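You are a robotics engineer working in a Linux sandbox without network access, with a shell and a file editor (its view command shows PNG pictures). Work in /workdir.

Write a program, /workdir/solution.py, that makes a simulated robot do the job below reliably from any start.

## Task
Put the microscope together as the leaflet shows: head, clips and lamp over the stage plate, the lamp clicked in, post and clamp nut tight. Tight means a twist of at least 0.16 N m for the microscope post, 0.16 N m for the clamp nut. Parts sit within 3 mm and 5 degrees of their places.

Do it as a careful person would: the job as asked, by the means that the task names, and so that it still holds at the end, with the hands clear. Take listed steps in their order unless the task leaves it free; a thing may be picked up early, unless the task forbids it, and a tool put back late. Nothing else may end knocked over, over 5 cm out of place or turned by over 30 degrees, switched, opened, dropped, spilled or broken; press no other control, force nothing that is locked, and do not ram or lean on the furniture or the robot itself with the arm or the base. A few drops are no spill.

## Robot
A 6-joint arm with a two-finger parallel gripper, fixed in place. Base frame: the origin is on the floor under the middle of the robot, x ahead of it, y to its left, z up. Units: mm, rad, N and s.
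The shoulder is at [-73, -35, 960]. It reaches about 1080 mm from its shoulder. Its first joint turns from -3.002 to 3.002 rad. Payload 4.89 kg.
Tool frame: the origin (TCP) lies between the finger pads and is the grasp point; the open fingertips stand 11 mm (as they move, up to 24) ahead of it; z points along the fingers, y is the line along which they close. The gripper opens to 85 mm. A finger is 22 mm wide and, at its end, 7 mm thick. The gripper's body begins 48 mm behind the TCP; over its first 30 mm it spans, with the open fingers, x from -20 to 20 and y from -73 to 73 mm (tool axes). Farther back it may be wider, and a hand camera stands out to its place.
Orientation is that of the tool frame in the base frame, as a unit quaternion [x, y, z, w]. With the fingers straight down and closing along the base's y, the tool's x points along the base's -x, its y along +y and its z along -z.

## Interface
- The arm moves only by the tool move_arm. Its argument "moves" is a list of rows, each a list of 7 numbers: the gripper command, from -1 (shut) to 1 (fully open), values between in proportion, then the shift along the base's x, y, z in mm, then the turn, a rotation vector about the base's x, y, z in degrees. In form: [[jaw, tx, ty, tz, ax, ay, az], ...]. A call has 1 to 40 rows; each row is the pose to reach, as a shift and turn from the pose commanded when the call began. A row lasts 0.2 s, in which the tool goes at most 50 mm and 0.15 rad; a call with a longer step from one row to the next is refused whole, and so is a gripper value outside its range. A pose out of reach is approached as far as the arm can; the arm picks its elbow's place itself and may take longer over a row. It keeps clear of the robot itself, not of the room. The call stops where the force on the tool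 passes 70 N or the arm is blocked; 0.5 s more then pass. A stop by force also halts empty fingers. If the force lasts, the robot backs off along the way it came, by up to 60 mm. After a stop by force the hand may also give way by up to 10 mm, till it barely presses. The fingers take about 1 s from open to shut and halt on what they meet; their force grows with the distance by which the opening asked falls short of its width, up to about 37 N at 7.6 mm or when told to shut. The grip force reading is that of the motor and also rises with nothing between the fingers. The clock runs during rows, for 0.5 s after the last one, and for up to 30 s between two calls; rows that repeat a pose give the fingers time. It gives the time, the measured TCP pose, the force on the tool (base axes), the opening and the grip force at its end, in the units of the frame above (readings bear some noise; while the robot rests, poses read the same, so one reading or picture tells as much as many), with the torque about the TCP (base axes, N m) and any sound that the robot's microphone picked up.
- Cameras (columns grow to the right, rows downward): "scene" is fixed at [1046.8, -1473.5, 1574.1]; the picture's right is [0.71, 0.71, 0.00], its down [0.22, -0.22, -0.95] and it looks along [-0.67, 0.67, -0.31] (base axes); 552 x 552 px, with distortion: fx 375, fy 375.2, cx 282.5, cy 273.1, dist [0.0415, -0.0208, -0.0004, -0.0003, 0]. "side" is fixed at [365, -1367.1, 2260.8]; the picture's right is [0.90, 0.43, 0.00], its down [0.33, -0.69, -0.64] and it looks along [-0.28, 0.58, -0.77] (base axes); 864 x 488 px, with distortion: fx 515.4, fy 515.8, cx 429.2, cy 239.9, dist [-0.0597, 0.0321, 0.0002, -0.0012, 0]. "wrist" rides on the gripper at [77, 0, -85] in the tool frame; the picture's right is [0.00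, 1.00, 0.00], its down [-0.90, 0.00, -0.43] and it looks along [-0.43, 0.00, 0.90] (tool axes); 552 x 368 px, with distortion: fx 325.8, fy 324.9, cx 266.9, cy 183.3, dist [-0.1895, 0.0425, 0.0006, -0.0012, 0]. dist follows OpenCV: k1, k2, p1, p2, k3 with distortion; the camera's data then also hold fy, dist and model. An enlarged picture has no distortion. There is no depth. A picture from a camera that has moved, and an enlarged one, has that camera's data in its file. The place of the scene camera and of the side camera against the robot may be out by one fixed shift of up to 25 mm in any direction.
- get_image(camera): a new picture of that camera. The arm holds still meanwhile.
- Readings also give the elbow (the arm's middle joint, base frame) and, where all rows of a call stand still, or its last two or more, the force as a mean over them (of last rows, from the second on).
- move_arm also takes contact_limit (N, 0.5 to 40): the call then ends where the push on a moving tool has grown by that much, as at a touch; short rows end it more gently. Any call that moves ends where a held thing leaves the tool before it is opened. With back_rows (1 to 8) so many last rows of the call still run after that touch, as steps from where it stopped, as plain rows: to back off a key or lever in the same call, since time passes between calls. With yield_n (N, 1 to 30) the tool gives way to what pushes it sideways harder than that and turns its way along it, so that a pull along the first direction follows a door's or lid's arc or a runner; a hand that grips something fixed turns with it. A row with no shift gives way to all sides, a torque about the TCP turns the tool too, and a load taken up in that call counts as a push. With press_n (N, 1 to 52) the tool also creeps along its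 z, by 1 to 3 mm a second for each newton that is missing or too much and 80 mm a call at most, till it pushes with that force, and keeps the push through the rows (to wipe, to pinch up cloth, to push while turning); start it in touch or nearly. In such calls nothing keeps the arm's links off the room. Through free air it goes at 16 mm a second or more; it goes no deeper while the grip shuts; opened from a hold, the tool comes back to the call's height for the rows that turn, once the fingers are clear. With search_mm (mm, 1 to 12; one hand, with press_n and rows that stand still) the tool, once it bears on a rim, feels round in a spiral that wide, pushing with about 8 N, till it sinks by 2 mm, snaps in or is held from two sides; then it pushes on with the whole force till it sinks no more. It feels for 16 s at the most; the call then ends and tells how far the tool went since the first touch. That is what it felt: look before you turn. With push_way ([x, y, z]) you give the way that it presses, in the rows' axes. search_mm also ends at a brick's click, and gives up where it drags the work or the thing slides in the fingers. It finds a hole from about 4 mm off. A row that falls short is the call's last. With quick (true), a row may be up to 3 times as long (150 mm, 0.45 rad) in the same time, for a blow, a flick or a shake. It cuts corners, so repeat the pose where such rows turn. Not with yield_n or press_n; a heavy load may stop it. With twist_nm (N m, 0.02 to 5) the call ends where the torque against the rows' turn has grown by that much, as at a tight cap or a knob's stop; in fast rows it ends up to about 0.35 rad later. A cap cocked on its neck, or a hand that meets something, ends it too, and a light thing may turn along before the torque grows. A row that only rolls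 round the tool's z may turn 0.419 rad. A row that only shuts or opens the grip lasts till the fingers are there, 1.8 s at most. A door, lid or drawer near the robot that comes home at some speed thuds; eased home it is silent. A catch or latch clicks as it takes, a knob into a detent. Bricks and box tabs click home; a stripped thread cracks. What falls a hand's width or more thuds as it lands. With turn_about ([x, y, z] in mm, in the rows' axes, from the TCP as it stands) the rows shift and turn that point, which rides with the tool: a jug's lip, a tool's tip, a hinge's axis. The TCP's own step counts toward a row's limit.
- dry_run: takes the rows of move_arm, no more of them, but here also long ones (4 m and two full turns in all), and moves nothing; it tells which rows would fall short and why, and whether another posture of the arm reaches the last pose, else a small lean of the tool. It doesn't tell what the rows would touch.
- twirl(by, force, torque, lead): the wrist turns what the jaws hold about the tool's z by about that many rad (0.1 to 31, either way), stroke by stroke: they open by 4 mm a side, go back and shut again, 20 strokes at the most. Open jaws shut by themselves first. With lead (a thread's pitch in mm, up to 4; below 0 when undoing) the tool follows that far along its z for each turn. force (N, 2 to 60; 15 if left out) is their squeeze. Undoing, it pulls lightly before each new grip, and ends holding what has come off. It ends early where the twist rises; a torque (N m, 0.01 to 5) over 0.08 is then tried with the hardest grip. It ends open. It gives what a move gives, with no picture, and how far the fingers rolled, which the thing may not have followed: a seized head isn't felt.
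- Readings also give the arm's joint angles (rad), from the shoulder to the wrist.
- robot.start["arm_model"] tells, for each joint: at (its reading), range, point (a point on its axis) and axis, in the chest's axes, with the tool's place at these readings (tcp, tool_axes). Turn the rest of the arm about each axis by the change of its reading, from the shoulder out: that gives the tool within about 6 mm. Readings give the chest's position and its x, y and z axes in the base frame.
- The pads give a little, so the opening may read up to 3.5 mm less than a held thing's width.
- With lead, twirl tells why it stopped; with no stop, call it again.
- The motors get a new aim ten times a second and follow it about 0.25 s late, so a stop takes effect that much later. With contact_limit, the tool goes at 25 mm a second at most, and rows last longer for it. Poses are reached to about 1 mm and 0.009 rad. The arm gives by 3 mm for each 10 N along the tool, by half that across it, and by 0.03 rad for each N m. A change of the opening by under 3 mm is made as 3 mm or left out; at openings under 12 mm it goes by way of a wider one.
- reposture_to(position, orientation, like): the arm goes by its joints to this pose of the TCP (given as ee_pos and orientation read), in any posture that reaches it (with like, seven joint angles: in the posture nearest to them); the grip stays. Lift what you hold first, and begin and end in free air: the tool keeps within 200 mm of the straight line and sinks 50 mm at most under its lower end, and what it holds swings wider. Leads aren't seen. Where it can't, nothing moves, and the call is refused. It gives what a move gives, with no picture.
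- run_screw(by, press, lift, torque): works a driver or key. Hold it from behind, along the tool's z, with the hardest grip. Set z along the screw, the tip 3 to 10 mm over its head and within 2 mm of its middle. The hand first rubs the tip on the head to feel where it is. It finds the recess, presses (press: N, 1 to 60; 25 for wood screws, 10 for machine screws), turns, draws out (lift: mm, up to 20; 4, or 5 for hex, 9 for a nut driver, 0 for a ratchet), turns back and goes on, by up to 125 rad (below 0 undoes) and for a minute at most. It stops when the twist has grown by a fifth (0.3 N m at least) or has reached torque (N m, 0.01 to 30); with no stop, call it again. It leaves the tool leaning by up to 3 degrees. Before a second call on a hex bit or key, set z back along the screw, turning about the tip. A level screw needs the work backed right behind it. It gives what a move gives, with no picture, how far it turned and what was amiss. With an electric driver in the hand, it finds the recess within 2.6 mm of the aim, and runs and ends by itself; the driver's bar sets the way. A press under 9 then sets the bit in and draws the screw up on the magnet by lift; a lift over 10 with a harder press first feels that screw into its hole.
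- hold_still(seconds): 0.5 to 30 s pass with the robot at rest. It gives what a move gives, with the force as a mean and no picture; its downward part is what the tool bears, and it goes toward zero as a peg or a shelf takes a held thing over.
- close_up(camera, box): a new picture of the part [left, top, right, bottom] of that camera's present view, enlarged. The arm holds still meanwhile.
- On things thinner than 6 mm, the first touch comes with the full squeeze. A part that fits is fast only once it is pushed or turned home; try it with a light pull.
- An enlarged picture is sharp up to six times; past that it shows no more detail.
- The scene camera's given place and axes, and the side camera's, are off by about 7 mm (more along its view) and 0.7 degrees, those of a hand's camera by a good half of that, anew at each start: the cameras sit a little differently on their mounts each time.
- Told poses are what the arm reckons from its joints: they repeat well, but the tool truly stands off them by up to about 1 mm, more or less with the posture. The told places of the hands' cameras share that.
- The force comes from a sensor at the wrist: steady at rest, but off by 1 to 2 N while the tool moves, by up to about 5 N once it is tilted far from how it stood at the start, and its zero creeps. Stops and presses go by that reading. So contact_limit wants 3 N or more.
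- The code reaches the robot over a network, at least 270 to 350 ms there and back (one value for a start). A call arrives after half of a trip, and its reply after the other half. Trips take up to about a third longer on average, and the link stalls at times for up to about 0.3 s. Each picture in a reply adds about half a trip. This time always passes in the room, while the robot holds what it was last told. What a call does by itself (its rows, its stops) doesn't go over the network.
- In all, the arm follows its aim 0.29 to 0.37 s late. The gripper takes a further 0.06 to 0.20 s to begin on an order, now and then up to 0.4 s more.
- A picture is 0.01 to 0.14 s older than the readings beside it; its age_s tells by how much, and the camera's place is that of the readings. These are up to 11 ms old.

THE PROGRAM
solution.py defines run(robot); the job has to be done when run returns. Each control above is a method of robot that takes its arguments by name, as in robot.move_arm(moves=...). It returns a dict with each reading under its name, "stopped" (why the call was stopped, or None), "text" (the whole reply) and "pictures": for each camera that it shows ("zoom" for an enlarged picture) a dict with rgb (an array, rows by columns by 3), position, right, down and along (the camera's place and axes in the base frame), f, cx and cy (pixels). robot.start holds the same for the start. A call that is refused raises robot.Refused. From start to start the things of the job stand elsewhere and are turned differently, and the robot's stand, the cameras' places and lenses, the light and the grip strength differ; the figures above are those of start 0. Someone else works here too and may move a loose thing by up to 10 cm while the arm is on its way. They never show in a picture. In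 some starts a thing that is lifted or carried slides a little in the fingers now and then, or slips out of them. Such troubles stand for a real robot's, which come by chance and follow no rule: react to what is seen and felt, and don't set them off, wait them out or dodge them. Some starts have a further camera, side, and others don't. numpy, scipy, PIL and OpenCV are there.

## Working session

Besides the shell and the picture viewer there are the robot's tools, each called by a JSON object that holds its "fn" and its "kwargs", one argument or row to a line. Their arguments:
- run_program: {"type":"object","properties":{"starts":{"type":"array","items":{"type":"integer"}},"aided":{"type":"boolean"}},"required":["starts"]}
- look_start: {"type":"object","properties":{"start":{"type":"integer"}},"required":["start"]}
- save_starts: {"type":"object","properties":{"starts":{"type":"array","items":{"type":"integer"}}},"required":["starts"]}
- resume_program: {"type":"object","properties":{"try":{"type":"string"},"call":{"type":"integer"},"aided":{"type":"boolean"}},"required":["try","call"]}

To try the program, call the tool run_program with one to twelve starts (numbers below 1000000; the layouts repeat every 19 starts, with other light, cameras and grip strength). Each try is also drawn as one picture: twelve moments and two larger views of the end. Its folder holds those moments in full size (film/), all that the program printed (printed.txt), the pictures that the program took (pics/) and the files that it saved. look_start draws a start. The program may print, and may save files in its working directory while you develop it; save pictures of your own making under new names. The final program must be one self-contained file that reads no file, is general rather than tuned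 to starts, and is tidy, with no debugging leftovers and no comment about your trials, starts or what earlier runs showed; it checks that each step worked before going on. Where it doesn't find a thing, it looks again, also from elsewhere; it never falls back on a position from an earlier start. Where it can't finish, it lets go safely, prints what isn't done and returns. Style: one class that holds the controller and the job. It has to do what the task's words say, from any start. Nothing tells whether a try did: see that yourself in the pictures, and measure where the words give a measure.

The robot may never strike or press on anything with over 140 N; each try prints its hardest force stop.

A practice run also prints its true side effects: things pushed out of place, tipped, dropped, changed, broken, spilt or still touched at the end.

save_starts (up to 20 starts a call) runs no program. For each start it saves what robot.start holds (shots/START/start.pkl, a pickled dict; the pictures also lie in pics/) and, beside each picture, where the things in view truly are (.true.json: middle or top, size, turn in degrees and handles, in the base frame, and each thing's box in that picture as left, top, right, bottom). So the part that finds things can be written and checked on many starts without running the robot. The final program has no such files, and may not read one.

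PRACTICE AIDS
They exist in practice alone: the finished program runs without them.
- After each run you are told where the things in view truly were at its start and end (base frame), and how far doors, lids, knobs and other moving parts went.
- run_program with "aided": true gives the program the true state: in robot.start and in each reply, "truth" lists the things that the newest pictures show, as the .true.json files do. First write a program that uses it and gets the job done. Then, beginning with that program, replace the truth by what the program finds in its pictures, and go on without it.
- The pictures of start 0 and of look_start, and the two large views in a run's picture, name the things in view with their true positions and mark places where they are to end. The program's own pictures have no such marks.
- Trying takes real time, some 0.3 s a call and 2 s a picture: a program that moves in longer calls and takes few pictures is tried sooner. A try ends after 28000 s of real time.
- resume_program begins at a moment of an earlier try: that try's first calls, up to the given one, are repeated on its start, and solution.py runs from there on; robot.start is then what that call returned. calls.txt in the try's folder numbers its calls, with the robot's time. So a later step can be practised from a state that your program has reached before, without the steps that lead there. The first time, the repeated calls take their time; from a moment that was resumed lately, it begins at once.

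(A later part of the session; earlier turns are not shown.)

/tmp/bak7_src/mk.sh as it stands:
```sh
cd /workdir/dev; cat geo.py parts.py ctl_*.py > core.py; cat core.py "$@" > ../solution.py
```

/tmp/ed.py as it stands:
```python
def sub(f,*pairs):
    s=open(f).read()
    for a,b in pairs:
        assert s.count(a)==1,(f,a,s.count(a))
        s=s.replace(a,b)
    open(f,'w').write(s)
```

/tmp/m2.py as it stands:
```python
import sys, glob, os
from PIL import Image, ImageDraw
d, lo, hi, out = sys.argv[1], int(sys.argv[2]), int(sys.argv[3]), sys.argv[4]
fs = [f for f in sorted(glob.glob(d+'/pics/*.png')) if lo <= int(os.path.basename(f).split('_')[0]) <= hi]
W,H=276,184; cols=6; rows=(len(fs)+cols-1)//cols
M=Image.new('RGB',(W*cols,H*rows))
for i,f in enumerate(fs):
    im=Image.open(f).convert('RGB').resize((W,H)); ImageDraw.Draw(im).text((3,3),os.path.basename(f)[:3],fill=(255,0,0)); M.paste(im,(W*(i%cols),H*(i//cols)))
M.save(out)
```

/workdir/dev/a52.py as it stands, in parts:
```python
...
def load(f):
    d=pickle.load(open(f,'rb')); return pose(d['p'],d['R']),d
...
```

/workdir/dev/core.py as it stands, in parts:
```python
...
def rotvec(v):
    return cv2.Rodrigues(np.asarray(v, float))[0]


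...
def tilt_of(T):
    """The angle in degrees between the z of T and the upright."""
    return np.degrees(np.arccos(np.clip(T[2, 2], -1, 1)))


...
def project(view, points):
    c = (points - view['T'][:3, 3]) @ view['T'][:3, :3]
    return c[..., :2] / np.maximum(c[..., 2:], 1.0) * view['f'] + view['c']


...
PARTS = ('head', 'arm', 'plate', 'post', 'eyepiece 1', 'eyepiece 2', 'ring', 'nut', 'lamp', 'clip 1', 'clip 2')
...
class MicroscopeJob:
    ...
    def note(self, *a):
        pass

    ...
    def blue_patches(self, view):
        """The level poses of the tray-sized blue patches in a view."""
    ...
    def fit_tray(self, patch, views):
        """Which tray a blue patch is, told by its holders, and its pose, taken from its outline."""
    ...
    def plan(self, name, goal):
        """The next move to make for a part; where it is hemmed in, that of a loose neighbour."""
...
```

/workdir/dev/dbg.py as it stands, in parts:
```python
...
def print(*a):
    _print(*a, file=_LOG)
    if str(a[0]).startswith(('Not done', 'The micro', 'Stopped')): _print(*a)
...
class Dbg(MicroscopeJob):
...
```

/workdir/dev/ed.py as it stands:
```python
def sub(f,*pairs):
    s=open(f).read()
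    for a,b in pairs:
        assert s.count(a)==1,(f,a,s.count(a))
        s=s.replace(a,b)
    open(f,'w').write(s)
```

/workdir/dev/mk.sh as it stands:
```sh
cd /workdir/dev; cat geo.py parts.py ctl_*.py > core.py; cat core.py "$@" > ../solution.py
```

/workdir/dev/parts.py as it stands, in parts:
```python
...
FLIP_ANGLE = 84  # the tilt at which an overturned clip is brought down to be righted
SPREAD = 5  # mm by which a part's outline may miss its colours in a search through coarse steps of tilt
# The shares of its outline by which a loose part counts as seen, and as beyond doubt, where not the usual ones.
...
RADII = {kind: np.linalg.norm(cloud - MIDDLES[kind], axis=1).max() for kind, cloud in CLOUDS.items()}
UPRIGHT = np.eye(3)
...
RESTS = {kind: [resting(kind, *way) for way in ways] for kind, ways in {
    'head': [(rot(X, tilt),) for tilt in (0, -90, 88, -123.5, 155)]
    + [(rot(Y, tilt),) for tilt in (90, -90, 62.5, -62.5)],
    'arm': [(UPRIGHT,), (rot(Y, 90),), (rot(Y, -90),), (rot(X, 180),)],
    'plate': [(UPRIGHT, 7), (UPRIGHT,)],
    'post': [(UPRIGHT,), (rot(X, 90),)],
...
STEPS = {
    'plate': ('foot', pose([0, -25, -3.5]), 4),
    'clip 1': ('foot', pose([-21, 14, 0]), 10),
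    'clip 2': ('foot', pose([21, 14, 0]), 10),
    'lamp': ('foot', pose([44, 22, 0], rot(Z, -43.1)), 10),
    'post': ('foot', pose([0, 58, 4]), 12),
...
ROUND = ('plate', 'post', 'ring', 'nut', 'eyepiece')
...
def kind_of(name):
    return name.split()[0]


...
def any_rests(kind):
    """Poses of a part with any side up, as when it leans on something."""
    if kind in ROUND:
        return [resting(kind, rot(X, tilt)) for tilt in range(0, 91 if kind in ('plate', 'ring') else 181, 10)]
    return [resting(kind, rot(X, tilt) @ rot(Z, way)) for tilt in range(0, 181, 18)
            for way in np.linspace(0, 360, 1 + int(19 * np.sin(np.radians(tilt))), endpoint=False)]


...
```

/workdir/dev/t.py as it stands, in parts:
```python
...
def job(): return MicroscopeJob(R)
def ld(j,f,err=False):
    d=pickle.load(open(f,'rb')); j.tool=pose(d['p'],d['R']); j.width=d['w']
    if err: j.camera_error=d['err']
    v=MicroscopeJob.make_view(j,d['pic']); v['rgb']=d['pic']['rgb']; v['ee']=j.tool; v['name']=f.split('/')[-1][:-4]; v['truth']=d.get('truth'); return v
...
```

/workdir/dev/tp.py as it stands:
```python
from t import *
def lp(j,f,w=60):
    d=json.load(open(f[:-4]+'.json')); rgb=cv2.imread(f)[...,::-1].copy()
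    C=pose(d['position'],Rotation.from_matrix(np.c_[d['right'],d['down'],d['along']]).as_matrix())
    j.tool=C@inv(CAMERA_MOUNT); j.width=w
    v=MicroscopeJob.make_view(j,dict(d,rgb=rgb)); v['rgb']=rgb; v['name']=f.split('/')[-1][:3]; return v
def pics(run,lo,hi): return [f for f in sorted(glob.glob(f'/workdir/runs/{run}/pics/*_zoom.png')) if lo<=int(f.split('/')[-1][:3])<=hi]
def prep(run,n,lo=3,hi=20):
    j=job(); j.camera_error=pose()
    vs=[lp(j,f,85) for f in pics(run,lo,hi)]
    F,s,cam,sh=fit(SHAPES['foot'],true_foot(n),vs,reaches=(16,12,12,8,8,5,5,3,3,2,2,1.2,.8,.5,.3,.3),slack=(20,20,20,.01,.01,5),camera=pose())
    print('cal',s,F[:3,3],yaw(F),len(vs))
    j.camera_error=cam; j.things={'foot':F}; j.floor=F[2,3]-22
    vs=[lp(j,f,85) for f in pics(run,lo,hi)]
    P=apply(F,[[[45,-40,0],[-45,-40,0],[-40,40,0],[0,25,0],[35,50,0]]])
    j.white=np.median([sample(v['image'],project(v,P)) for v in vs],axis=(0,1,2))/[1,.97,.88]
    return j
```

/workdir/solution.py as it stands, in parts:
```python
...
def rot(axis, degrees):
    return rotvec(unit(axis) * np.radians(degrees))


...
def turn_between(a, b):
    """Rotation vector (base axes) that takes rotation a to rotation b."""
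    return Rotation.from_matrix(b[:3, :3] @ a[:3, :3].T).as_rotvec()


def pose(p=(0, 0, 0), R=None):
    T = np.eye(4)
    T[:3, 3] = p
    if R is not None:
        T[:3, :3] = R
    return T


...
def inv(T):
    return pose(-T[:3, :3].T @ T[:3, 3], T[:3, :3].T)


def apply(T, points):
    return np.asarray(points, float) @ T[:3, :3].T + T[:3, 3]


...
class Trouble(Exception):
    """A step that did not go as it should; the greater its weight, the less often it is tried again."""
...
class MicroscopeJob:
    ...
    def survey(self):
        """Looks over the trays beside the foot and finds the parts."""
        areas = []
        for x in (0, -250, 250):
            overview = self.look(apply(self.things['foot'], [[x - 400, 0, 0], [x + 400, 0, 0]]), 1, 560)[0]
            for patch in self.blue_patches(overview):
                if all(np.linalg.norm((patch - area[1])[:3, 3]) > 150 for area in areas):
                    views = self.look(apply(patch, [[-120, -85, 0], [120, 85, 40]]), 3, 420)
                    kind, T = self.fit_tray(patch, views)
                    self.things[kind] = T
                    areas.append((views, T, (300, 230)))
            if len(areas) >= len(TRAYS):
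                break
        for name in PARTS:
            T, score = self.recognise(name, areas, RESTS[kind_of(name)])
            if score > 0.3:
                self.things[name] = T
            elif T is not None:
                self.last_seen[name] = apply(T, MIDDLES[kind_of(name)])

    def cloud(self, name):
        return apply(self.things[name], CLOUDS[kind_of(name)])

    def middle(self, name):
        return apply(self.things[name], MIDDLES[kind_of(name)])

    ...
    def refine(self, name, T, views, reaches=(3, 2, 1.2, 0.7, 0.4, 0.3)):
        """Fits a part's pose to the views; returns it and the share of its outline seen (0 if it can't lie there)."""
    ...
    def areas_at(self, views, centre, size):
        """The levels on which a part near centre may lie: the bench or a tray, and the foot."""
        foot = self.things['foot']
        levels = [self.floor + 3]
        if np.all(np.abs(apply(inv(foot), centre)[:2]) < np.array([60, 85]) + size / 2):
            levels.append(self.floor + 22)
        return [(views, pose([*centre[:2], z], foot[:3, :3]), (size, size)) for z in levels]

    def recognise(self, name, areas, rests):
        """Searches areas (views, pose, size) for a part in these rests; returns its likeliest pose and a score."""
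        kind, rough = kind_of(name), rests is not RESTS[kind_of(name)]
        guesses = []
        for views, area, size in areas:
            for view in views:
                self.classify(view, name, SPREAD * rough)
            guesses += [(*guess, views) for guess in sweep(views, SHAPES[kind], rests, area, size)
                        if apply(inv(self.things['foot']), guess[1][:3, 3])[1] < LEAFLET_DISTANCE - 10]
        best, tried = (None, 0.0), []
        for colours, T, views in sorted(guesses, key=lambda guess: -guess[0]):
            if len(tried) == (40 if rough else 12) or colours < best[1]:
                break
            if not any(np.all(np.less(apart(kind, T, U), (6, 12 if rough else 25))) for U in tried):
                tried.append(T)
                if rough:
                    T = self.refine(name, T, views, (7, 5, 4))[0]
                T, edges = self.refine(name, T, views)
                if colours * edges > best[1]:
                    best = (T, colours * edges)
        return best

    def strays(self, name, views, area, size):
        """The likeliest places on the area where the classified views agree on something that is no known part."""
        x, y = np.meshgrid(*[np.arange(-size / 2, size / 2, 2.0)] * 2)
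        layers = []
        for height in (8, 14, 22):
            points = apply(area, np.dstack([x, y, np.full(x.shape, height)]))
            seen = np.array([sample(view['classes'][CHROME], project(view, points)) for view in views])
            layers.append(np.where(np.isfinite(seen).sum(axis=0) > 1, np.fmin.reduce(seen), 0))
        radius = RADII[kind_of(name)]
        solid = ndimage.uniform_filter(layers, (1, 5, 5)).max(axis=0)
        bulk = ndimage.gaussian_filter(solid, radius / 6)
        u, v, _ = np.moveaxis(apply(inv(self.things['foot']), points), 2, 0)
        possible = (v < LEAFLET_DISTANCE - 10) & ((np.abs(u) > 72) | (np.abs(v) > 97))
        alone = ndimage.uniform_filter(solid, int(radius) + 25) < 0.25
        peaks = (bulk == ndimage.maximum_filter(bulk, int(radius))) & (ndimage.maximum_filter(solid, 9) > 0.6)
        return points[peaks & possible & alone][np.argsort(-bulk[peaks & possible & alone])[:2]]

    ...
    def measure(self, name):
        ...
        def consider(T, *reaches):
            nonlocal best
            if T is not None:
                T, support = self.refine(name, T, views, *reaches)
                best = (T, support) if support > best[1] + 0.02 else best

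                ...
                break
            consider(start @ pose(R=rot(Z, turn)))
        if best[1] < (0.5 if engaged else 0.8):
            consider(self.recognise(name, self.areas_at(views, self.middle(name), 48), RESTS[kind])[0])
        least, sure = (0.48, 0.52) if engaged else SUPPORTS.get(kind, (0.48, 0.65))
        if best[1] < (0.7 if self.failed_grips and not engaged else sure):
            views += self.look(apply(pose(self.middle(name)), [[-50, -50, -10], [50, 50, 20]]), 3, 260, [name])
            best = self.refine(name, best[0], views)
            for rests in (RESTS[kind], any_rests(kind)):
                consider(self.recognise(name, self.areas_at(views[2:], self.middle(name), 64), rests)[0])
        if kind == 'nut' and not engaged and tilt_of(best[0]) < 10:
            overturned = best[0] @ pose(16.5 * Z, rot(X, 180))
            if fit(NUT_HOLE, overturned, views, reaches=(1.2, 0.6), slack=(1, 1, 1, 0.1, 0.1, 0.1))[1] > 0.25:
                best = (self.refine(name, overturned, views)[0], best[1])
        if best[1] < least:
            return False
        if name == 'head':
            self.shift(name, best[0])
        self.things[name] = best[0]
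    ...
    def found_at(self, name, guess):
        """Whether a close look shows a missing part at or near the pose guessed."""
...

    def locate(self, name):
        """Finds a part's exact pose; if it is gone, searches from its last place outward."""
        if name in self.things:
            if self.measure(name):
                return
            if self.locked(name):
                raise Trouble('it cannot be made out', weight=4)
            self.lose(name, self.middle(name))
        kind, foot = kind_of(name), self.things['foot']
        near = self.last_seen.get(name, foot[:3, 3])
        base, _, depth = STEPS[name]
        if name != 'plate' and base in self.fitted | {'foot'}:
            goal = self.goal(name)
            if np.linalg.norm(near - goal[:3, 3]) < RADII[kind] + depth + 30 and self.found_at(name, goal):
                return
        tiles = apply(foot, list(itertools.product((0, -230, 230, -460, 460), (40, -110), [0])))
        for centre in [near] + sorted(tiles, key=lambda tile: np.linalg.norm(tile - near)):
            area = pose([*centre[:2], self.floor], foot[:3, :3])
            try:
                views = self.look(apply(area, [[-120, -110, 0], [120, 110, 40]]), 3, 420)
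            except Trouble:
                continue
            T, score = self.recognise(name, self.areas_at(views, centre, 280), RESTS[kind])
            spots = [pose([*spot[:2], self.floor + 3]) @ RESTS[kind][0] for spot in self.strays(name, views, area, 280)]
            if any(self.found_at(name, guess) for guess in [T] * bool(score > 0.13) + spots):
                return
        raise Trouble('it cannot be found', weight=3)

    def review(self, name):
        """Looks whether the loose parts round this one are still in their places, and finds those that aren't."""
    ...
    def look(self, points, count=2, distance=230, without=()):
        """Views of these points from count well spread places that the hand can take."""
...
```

View /workdir/pics/m1.png

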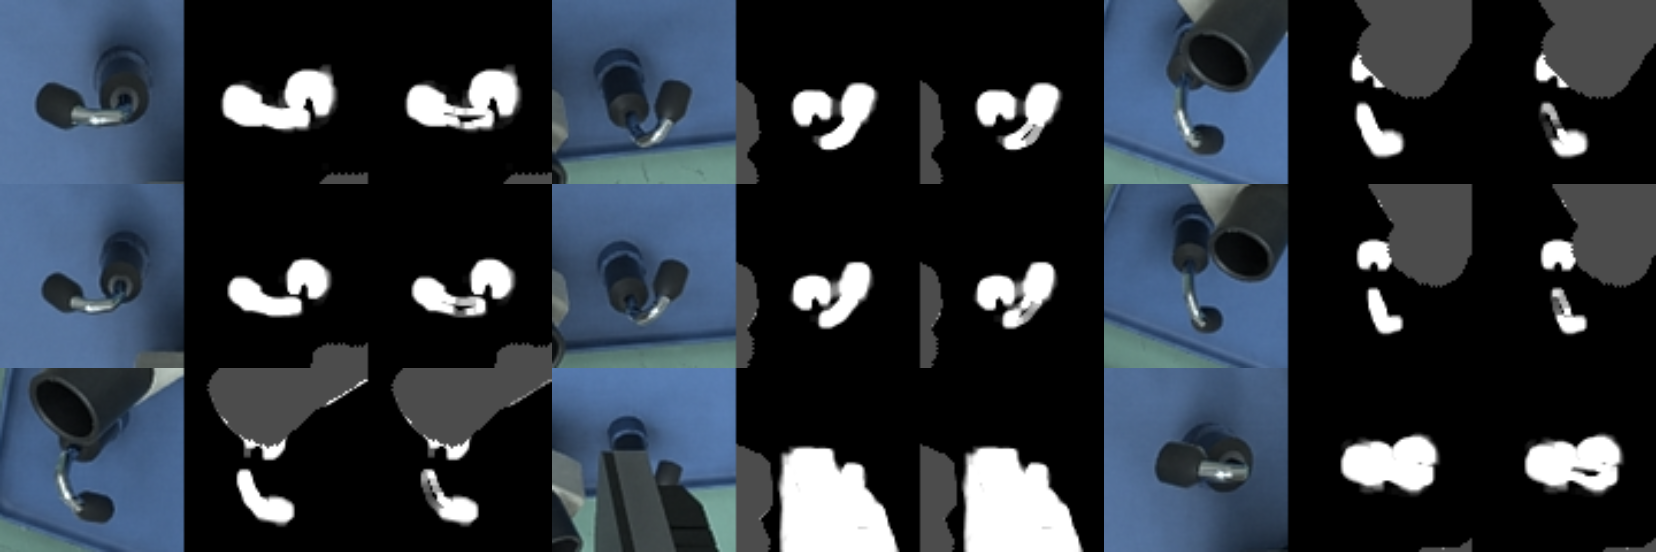

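```bash
cd /workdir/dev; cat > /tmp/p.py <<'EOF'
from ed import sub
sub('ctl_3.py',
('''    def recognise(self, name, areas, rests):
        """Searches areas (views, pose, size) for a part in these rests; returns its likeliest pose and a score."""
        kind, rough = kind_of(name), rests is not RESTS[kind_of(name)]
        guesses = []
''','''    def recognise(self, name, areas, rests, rough=False):
        """Searches areas (views, pose, size) for a part in these rests; returns its likeliest pose and a score."""
        kind, guesses = kind_of(name), []
'''),
('''    def strays(self, name,''','''    def make_out(self, name, areas):
        """Searches areas seen from afar for a part at rest, and again more loosely, as gloss may hide its colours."""
        rests = RESTS[kind_of(name)]
        found = self.recognise(name, areas, rests)
        loosely = self.recognise(name, areas, rests, rough=True) if found[1] <= CLEAR else found
        return loosely if loosely[1] > CLEAR else found

    def caught(self, name, views):
        """The likeliest pose of a part that hangs in its seat, part of the way down or cocked, and the share seen."""
        leans = [UPRIGHT] + [rot(rot(Z, way) @ X, tilt) for tilt in (15, 30) for way in range(0, 360, 60)]
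        turns = (0,) if kind_of(name) in ROUND else (0, 12, -12)
        found = [(self.goal(name) @ pose(height * Z, lean @ rot(Z, turn)), 0)
                 for height, lean, turn in itertools.product(range(4, STEPS[name][2] + 5, 8), leans, turns)]
        for count, reaches in ((None, (7, 5, 3, 2, 1.2)), (30, (5, 4, 3, 2, 1.2)), (10, (3, 2, 1.2, 0.7, 0.4, 0.3))):
            found = sorted((self.refine(name, T, views, reaches) for T, _ in found[:count]), key=lambda way: -way[1])
        return found[0]

    def strays(self, name,'''),
('''            for rests in (RESTS[kind], any_rests(kind)):
                consider(self.recognise(name, self.areas_at(views[2:], self.middle(name), 64), rests)[0])
''','''            for rests, rough in ((RESTS[kind], False), (any_rests(kind), True)):
                consider(self.recognise(name, self.areas_at(views[2:], self.middle(name), 64), rests, rough)[0])
'''),
('''    def locate(self, name):''','''    def found_in_seat(self, name):
        """Whether a missing part has dropped into its seat, or hangs in it."""
        goal = self.goal(name)
        if self.found_at(name, goal):
            return True
        self.things[name] = goal @ pose(STEPS[name][2] / 2 * Z)
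        try:
            views = self.look(np.vstack([self.cloud(name) + shift * Z for shift in (-20, 20)]), 3, 240, [name])
        finally:
            del self.things[name]
        T, support = self.caught(name, views)
        self.note('caught', name, support, T)
        return support > 0.5 and self.found_at(name, T)

    def locate(self, name):'''),
('''        if name != 'plate' and base in self.fitted | {'foot'}:
            goal = self.goal(name)
            if np.linalg.norm(near - goal[:3, 3]) < RADII[kind] + depth + 30 and self.found_at(name, goal):
                return
''','''        if name != 'plate' and name in self.last_seen and base in self.fitted | {'foot'}:
            if np.linalg.norm(near - self.goal(name)[:3, 3]) < RADII[kind] + depth + 30 and self.found_in_seat(name):
                return
'''),
("T, score = self.recognise(name, self.areas_at(views, centre, 280), RESTS[kind])","T, score = self.make_out(name, self.areas_at(views, centre, 280))"),
)
sub('ctl_2.py',
("T, score = self.recognise(name, areas, RESTS[kind_of(name)])","T, score = self.make_out(name, areas)"),
("if score > 0.3:","if score > CLEAR:"))
sub('parts.py',
("SPREAD = 5 ","CLEAR = 0.3  # the score from which a part counts as recognised from afar\nSPREAD = 5 "))
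EOF
grep -ln "def survey" ctl_*.py; PYTHONPATH=. python3 /tmp/p.py; sh mk.sh; cp bak11/solution.py ../solution.py
cat > e6.py <<'EOF'
from tp import *
run='061_start249'
j=job(); j.things,j.camera_error,j.white,j.floor=pickle.load(open('/tmp/s249.pkl','rb')); L=pickle.load(open('/tmp/l249.pkl','rb'))
for n in ('plate','clip 1','clip 2'): j.things[n]=j.goal(n); j.fitted.add(n)
fs=pics(run,142,214); foot=j.things['foot']; near=foot[:3,3]
tiles = apply(foot, list(itertools.product((0, -230, 230, -460, 460), (40, -110), [0])))
for k,c in enumerate([near]+sorted(tiles,key=lambda t:np.linalg.norm(t-near))):
    vs=[lp(j,f,40) for f in fs[3*k:3*k+3]]
    if len(vs)<3: break
    A=j.areas_at(vs,c,280); o=[]
    for name in ('lamp',):
      for rough in (0,1):
        t0=time.time(); T,s=j.recognise(name,A,RESTS[kind_of(name)],rough)
        o.append(f'{s:.2f} {None if T is None else np.round(T[:3,3]-L[:3,3])} {time.time()-t0:.0f}s')
    print(vs[0]['name'],o,flush=True)
EOF
cat > e7.py <<'EOF'
from tp import *
run='061_start255'
j=prep(run,255)
for n in list(STEPS)[:6]:
    j.things[n]=j.goal(n); j.fitted.add(n); j.done.append(n)
vs=[lp(j,f) for f in pics(run,338,350)]
G=j.goal('arm')
for sub in (vs[2:5],vs[:3],vs[4:7]):
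    t0=time.time(); T,s=j.caught('arm',sub); D=inv(G)@T; print(round(s,2),D[:3,3],np.degrees(turn_between(pose(),D)),round(time.time()-t0),flush=True)
EOF
python3 e6.py > /tmp/e6.txt 2>&1 & python3 e7.py; wait; cat /tmp/e6.txt
```

```text
ctl_2.py
cal 0.9601494669914246 [321.56 591.22 762.42] -44.970425353594784 7
0.67 [-0.26  0.07 36.58] [30.27  3.26  6.1 ] 43
0.69 [-0.06  0.26 36.5 ] [30.1   3.34  5.9 ] 35
0.65 [-0.24  0.08 36.64] [30.3   3.27  6.08] 40
142 ['0.08 [-151.   91.   12.] 1s', '0.11 [-158.   90.    1.] 3s']
149 ['0.08 [-189.   59.   14.] 1s', '0.09 [-149.   91.    5.] 3s']
155 ['0.12 [-348.  -51.   19.] 1s', '0.15 [-348.  -49.   22.] 4s']
162 ['0.00 None 1s', '0.00 None 1s']
169 ['0.00 None 1s', '0.41 [-0.  0.  1.] 1s']
176 ['0.00 None 1s', '0.00 None 1s']
183 ['0.00 None 1s', '0.00 None 1s']
190 ['0.00 None 1s', '0.00 None 1s']
196 ['0.00 None 1s', '0.00 None 1s']
203 ['0.00 None 1s', '0.00 None 1s']
210 ['0.00 None 1s', '0.00 None 1s']
```

```bash
cd /workdir/dev; nproc; cat > e8.py <<'EOF'
from t import *
import sys
from multiprocessing import Pool
names=list(STEPS)
def one(a):
    n,k=a; prev,name=names[k-1],names[k]
    fs=sorted(glob.glob(f'/workdir/runs/057_start{n}/v*_{prev.replace(" ","")}.pkl'))[-3:]
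    fs=[f for f in fs if pickle.load(open(f,'rb'))['held'] is None]
    j=job(); d=pickle.load(open(fs[-1],'rb'))
    j.things=d['things']; j.white=d['white']; j.floor=d['floor']; j.fitted=set(names[:k]); j.fastened={'nut'} if k>7 else set()
    vs=[ld(j,f,True) for f in fs]
    j.things.pop(name,None)
    T,s=j.caught(name,vs); D=inv(j.goal(name))@T
    return f'{n} {name:11s} {len(vs)} {s:.2f} {D[:3,3]} tilt {tilt_of(D):.0f}'
with Pool(4) as p:
    for r in p.imap(one,[(n,k) for k in range(1,11) for n in (236,237,238,239)]): print(r,flush=True)
EOF
OMP_NUM_THREADS=1 OPENBLAS_NUM_THREADS=1 timeout 560 python3 e8.py
```

```text
2
236 clip 1      2 0.18 [ 0.69 -3.96 14.63] tilt 30
237 clip 1      2 0.18 [4.19 1.55 5.56] tilt 60
238 clip 1      3 0.21 [ 1.13 -2.89 13.08] tilt 37
239 clip 1      3 0.20 [ 0.25 -3.35 10.47] tilt 33
236 clip 2      3 0.64 [-0.78  0.48  1.4 ] tilt 2
237 clip 2      2 0.17 [-0.17  1.52 10.85] tilt 39
238 clip 2      2 0.18 [-0.11 -3.17 -1.77] tilt 35
239 clip 2      2 0.16 [ 1.18 -2.52 -2.14] tilt 30
236 lamp        2 0.28 [8.11 0.57 9.64] tilt 24
237 lamp        2 0.26 [ 7.8   1.13 12.17] tilt 15
238 lamp        2 0.25 [0.91 2.29 5.34] tilt 32
239 lamp        2 0.24 [0.45 2.29 4.88] tilt 31
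236 post        3 0.77 [-0.81  0.52 12.48] tilt 1
237 post        3 0.72 [-1.75 -0.18 10.29] tilt 2
238 post        3 0.28 [ 1.81 -1.26  4.68] tilt 15
239 post        3 0.33 [-0.31  1.88  7.95] tilt 31
236 ring        2 0.29 [-1.96  1.31 14.31] tilt 30
237 ring        2 0.28 [ 1.71  1.51 15.09] tilt 30
238 ring        2 0.29 [-4.02  2.09  9.95] tilt 22
239 ring        2 0.29 [-2.26  1.45 14.79] tilt 38
236 arm         3 0.28 [-5.19 -1.84  3.21] tilt 14
237 arm         3 0.28 [-0.62 -0.84  9.92] tilt 17
238 arm         3 0.30 [ 1.41 -0.51  2.13] tilt 37
239 arm         3 0.30 [-6.68  0.42  5.28] tilt 25
236 nut         3 0.89 [-0.09  0.16 -0.41] tilt 1
237 nut         3 0.88 [-0.1   0.19 -0.59] tilt 1
238 nut         3 0.90 [ 0.13 -0.08 -0.23] tilt 1
239 nut         3 0.91 [ 0.08  0.14 -0.32] tilt 1
236 head        3 0.26 [-0.49 -0.51 34.06] tilt 16
237 head        3 0.32 [-6.46  0.5  34.74] tilt 17
238 head        3 0.26 [1.18 2.75 3.6 ] tilt 29
239 head        3 0.32 [-6.73 -2.6  35.99] tilt 34
236 eyepiece 1  3 0.33 [5.11 3.34 1.03] tilt 18
237 eyepiece 1  3 0.36 [-0.93 -3.48  5.39] tilt 27
238 eyepiece 1  3 0.41 [-4.29 -2.8   6.01] tilt 24
239 eyepiece 1  3 0.36 [ 2.32  1.25 18.65] tilt 30
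236 eyepiece 2  2 0.58 [ 4.76  1.77 -1.16] tilt 14
237 eyepiece 2  2 0.59 [ 2.09 -1.45  0.67] tilt 9
238 eyepiece 2  2 0.57 [ 3.34 -1.02 -0.91] tilt 11
239 eyepiece 2  2 0.63 [-2.07  0.79  4.61] tilt 32
```

```bash
cd /workdir/dev; cat > /tmp/p.py <<'EOF'
from ed import sub
sub('ctl_3.py',
('''    def found_in_seat(self, name):
        """Whether a missing part has dropped into its seat, or hangs in it."""
        goal = self.goal(name)
        if self.found_at(name, goal):
            return True
        self.things[name] = goal @ pose(STEPS[name][2] / 2 * Z)
''','''    def found_caught(self, name):
        """Whether a missing part has fallen onto its seat and hangs there."""
        self.things[name] = self.goal(name) @ pose(STEPS[name][2] / 2 * Z)
'''),
('''        if name != 'plate' and name in self.last_seen and base in self.fitted | {'foot'}:
            if np.linalg.norm(near - self.goal(name)[:3, 3]) < RADII[kind] + depth + 30 and self.found_in_seat(name):
                return
''','''        by_seat = (name != 'plate' and name in self.last_seen and base in self.fitted | {'foot'}
                   and np.linalg.norm(near - self.goal(name)[:3, 3]) < RADII[kind] + depth + 30)
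        if by_seat and self.found_at(name, self.goal(name)):
            return
'''),
('''                return
        raise Trouble('it cannot be found', weight=3)
''','''                return
        if not (by_seat and self.found_caught(name)):
            raise Trouble('it cannot be found', weight=3)
'''))
EOF
PYTHONPATH=. python3 /tmp/p.py; sh mk.sh; cp bak11/solution.py ../solution.py; cat r13.py; cat r0.py; cat guard.py
python3 - <<'EOF'
import glob
z=[int(f.split('/')[-1][:3]) for f in sorted(glob.glob('/workdir/runs/061_start255/pics/*_zoom.png'))]
c=[l.split() for l in open('/workdir/runs/061_start255/calls.txt')]
cu=[int(l[0]) for l in c if l[-1]=='close_up']
print(len(z),len(cu))
for a,b in zip(z,cu):
    if 320<=a<=356: print(a,b)
k=cu[z.index(338)]
print(*[' '.join(l) for l in c if k-10<=int(l[0])<=k+2],sep='\n')
EOF
python3 /tmp/m2.py /workdir/runs/061_start255 21 42 /workdir/pics/m2.png
```

```text
def run(robot):
    j = Dbg(robot, STATE)
    for a1, a2 in ((-12, 15),):
        print('#### perturb', a1, a2)
        before = dict(j.things)
        for name, a in (('clip 1', a1), ('clip 2', a2)):
            j.locate(name)
            j.askew = lambda n: a
            try: j.brush(name)
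            except Trouble as t: print('rig', t)
            del j.askew
            j.locate(name)
        j.things = before
        j.corrections = dict.fromkeys(STEPS, 0)
        want = list(j.done)
        j.inspect()
        print('#### done', j.done)
        for name in want:
            if name not in j.done:
                try: print(j.install(name))
                except Trouble as t: print('rig', t)
                j.done.append(name)
    j.check_foot()
    j.move(j.raised(j.tool, j.floor + 350))


def run(robot):
    Dbg(robot).run()

_take = Dbg.take
def _guard(s, reply):
    _take(s, reply)
    if 'leant' in reply['text'] or 'stops so far' in reply['text']: raise SystemError('contact')
Dbg.take = _guard
268 268
320 277
322 279
324 281
326 283
329 286
332 289
338 294
340 296
342 298
344 300
346 302
348 304
350 306
353 308
355 310
284 743.3 s move_arm
285 749.6 s move_arm
286 749.9 s close_up
287 752.8 s move_arm
288 755.3 s move_arm
289 755.6 s close_up
290 757.9 s move_arm
291 762.9 s move_arm
292 765.3 s move_arm
293 768.8 s move_arm
294 769.1 s close_up
295 774.2 s move_arm
296 774.6 s close_up
```

View /workdir/pics/m2.png

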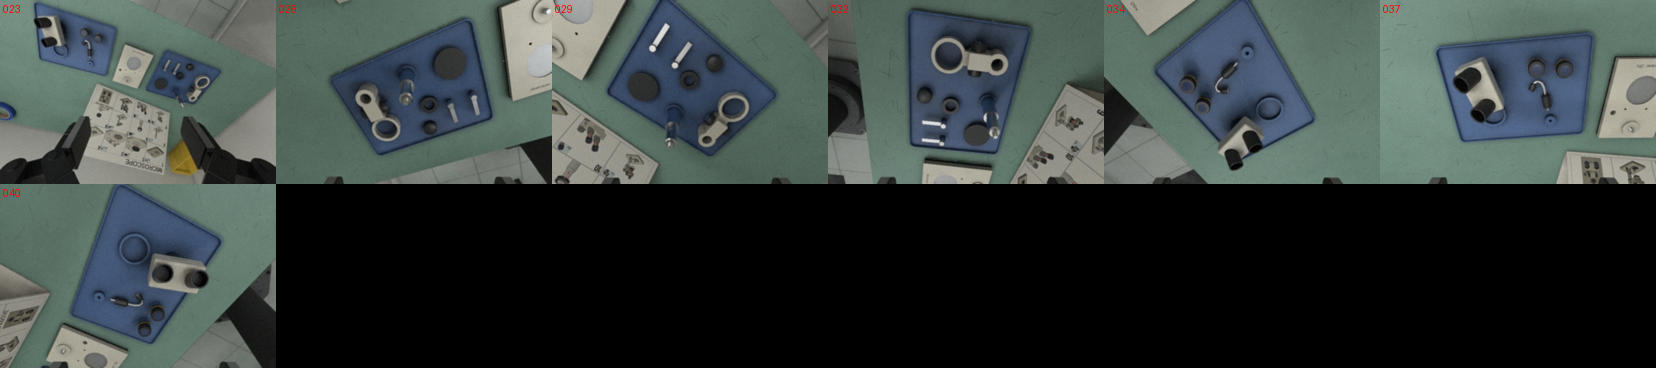

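```bash
cd /workdir/dev; cat > e9.py <<'EOF'
from tp import *
run='061_start255'
j=prep(run,255)
ov=lp(j,pics(run,23,23)[0],85)
sets=[[lp(j,f,85) for f in pics(run,26,32)],[lp(j,f,85) for f in pics(run,34,40)]]
areas=[]
for patch in j.blue_patches(ov):
    vs=min(sets,key=lambda vs:np.linalg.norm(project(vs[0],patch[:3,3])-[276,184]))
    kind,T=j.fit_tray(patch,vs); j.things[kind]=T; areas.append((vs,T,(300,230)))
for name in PARTS:
    T,score=j.make_out(name,areas); print(name,round(score,2))
    if score>0.3: j.things[name]=T
for n in list(STEPS)[:6]:
    j.things[n]=j.goal(n); j.fitted.add(n); j.done.append(n)
j.fastened={'lamp','post'}
G=j.goal('arm'); del j.things['arm']; j.last_seen['arm']=G[:3,3]+70*Z
st={k:getattr(j,k) for k in ('things','fitted','done','fastened','last_seen','camera_error','white','floor')}
pickle.dump(st,open('/tmp/st255.pkl','wb'))
vs=[lp(j,f) for f in pics(run,338,350)]
j.things['arm']=j.refine('arm',G@pose([0,0,36.5],rotvec(np.radians([30.3,3.2,6]))),vs)[0]
t0=time.time(); g=j.plan('arm',G)
print(time.time()-t0,g['name'],g['aim'],g['cost'],g['width'],g['lean'],g['firm'],[tilt_of(P@g['G']) for P in (g['take'],g['put'])],g['G'])
EOF
python3 e9.py
```

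```text
cal 0.9601494669914246 [321.56 591.22 762.42] -44.970425353594784 7
head 0.58
arm 0.51
plate 0.76
post 0.49
eyepiece 1 0.68
eyepiece 2 0.66
ring 0.61
nut 0.71
lamp 0.49
clip 1 0.89
clip 2 0.83
1.5924925804138184 arm floor 1.1101920580032043 36 15.0 False [np.float64(164.52208721854822), np.float64(165.00000000000003)] [[-0.   -1.   -0.    0.  ]
 [-0.97  0.   -0.26  8.14]
 [ 0.26  0.   -0.97 26.36]
 [ 0.    0.    0.    1.  ]]
```

```bash
cd /workdir/dev; python3 - <<'EOF'
import pickle, base64
b=base64.b64encode(open('/tmp/st255.pkl','rb').read()).decode()
open('r14.py','w').write(f'''

def run(robot):
    import base64
    j = Dbg(robot)
    j.__dict__.update(pickle.loads(base64.b64decode("{b}")))
    j.jaw = j.width / 42.5 - 1
    j.robot.n = 294
    j.jolted = True
    j.run()
''')
EOF
sh mk.sh dbg.py r14.py
```

```text
(no output)
```

{"fn": "resume_program", "kwargs": {
  "try": "061_start255",
  "call": 294
}}

```text
start 255: the program crashed; ended at 769 s after 0 calls; force stops 0; side effects: none; picture: runs/062_start255/film.png
truly, at the start (base frame, mm): round stage plate middle [231.0, 720.0, 754.0], turned -43.0 degrees; stage clip middle [149.0, 667.0, 758.0], turned -43.0 degrees; stage clip middle [183.0, 636.0, 758.0], turned -43.0 degrees; stop ring middle [141.0, 717.0, 750.0], turned 132.0 degrees; focus arm middle [83.0, 804.0, 764.0], turned -43.0 degrees; microscope head middle [501.0, 344.0, 797.0], turned 65.0 degrees; eyepiece middle [382.0, 427.0, 766.0], turned -41.0 degrees; eyepiece middle [414.0, 391.0, 766.0], turned 132.0 degrees; spot lamp middle [450.0, 445.0, 752.0], turned 149.0 degrees; microscope post middle [180.0, 782.0, 811.0], turned -43.0 degrees; clamp nut middle [92.0, 690.0, 753.0], turned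 -43.0 degrees; microscope foot middle [322.0, 590.0, 759.0], turned -45.0 degrees; blue parts tray middle [482.0, 414.0, 748.0], turned -41.0 degrees; microscope leaflet middle [447.0, 824.0, 873.0], turned -51.0 degrees; blue parts tray middle [138.0, 746.0, 748.0], turned -43.0 degrees
truly, at the end (base frame, mm): round stage plate middle [304.0, 573.0, 762.0], turned -76.0 degrees; stage clip middle [303.0, 602.0, 763.0], turned -45.0 degrees; stage clip middle [333.0, 572.0, 763.0], turned -45.0 degrees; stop ring middle [363.0, 631.0, 842.0], turned 95.0 degrees; focus arm middle [332.0, 591.0, 878.0], turned -36.0 degrees; microscope head middle [501.0, 344.0, 797.0], turned 65.0 degrees; eyepiece middle [382.0, 427.0, 766.0], turned -41.0 degrees; eyepiece middle [414.0, 391.0, 766.0], turned 132.0 degrees; spot lamp middle [358.0, 574.0, 788.0], turned -44.0 degrees; microscope post middle [363.0, 632.0, 833.0], turned -57.0 degrees; clamp nut middle [92.0, 690.0, 753.0], turned -43.0 degrees; microscope foot middle [322.0, 591.0, 759.0], turned -45.0 degrees; blue parts tray middle [482.0, 414.0, 748.0], turned -41.0 degrees; microscope leaflet middle [447.0, 824.0, 873.0], turned -51.0 degrees; blue parts tray middle [138.0, 746.0, 748.0], turned -43.0 degrees
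Traceback (most recent call last):
  File "solution.py", line 1911, in run
    j = Dbg(robot)
  File "solution.py", line 1875, in __init__
    if state is None: super().__init__(robot)
                      ~~~~~~~~~~~~~~~~^^^^^^^
  File "solution.py", line 598, in __init__
    self.lens = robot.start['pictures']['wrist']
                ~~~~~~~~~~~~~~~~~~~~~~~^^^^^^^^^
KeyError: 'wrist'
```

```bash
cd /workdir/dev; python3 - <<'EOF'
import json
d=json.load(open('/workdir/runs/061_start255/pics/000_wrist.json'))
lens={k:d[k] for k in ('f','cx','cy','dist')}
s=open('r14.py').read().replace("    j = Dbg(robot)\n", f"    robot.start['pictures']['wrist'] = dict({lens}, rgb=np.zeros((368, 552, 3)))\n    j = Dbg(robot)\n")
open('r14.py','w').write(s)
EOF
sh mk.sh dbg.py r14.py
```

```text
(no output)
```

{"fn": "resume_program", "kwargs": {
  "try": "061_start255",
  "call": 294
}}

```text
start 255: the program ran to its end; ended at 2656 s after 623 calls; force stops 0; side effects: none; picture: runs/063_start255/film.png
truly, at the start (base frame, mm): round stage plate middle [231.0, 720.0, 754.0], turned -43.0 degrees; stage clip middle [149.0, 667.0, 758.0], turned -43.0 degrees; stage clip middle [183.0, 636.0, 758.0], turned -43.0 degrees; stop ring middle [141.0, 717.0, 750.0], turned 132.0 degrees; focus arm middle [83.0, 804.0, 764.0], turned -43.0 degrees; microscope head middle [501.0, 344.0, 797.0], turned 65.0 degrees; eyepiece middle [382.0, 427.0, 766.0], turned -41.0 degrees; eyepiece middle [414.0, 391.0, 766.0], turned 132.0 degrees; spot lamp middle [450.0, 445.0, 752.0], turned 149.0 degrees; microscope post middle [180.0, 782.0, 811.0], turned -43.0 degrees; clamp nut middle [92.0, 690.0, 753.0], turned -43.0 degrees; microscope foot middle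 [322.0, 590.0, 759.0], turned -45.0 degrees; blue parts tray middle [482.0, 414.0, 748.0], turned -41.0 degrees; microscope leaflet middle [447.0, 824.0, 873.0], turned -51.0 degrees; blue parts tray middle [138.0, 746.0, 748.0], turned -43.0 degrees
truly, at the end (base frame, mm): round stage plate middle [306.0, 571.0, 762.0], turned -74.0 degrees; stage clip middle [301.0, 605.0, 763.0], turned -62.0 degrees; stage clip middle [334.0, 571.0, 763.0], turned -45.0 degrees; stop ring middle [364.0, 630.0, 842.0], turned 93.0 degrees; focus arm middle [330.0, 597.0, 868.0], turned -45.0 degrees; microscope head middle [304.0, 572.0, 889.0], turned -46.0 degrees; eyepiece middle [314.0, 542.0, 937.0], turned -33.0 degrees; eyepiece middle [275.0, 582.0, 937.0], turned 174.0 degrees; spot lamp middle [359.0, 573.0, 788.0], turned -43.0 degrees; microscope post middle [363.0, 631.0, 833.0], turned -56.0 degrees; clamp nut middle [363.0, 630.0, 897.0], turned -153.0 degrees; microscope foot middle [323.0, 589.0, 759.0], turned -44.0 degrees; microscope leaflet middle [447.0, 824.0, 873.0], turned -51.0 degrees; blue parts tray middle [482.0, 414.0, 748.0], turned -41.0 degrees
Not done: clip 1.
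```

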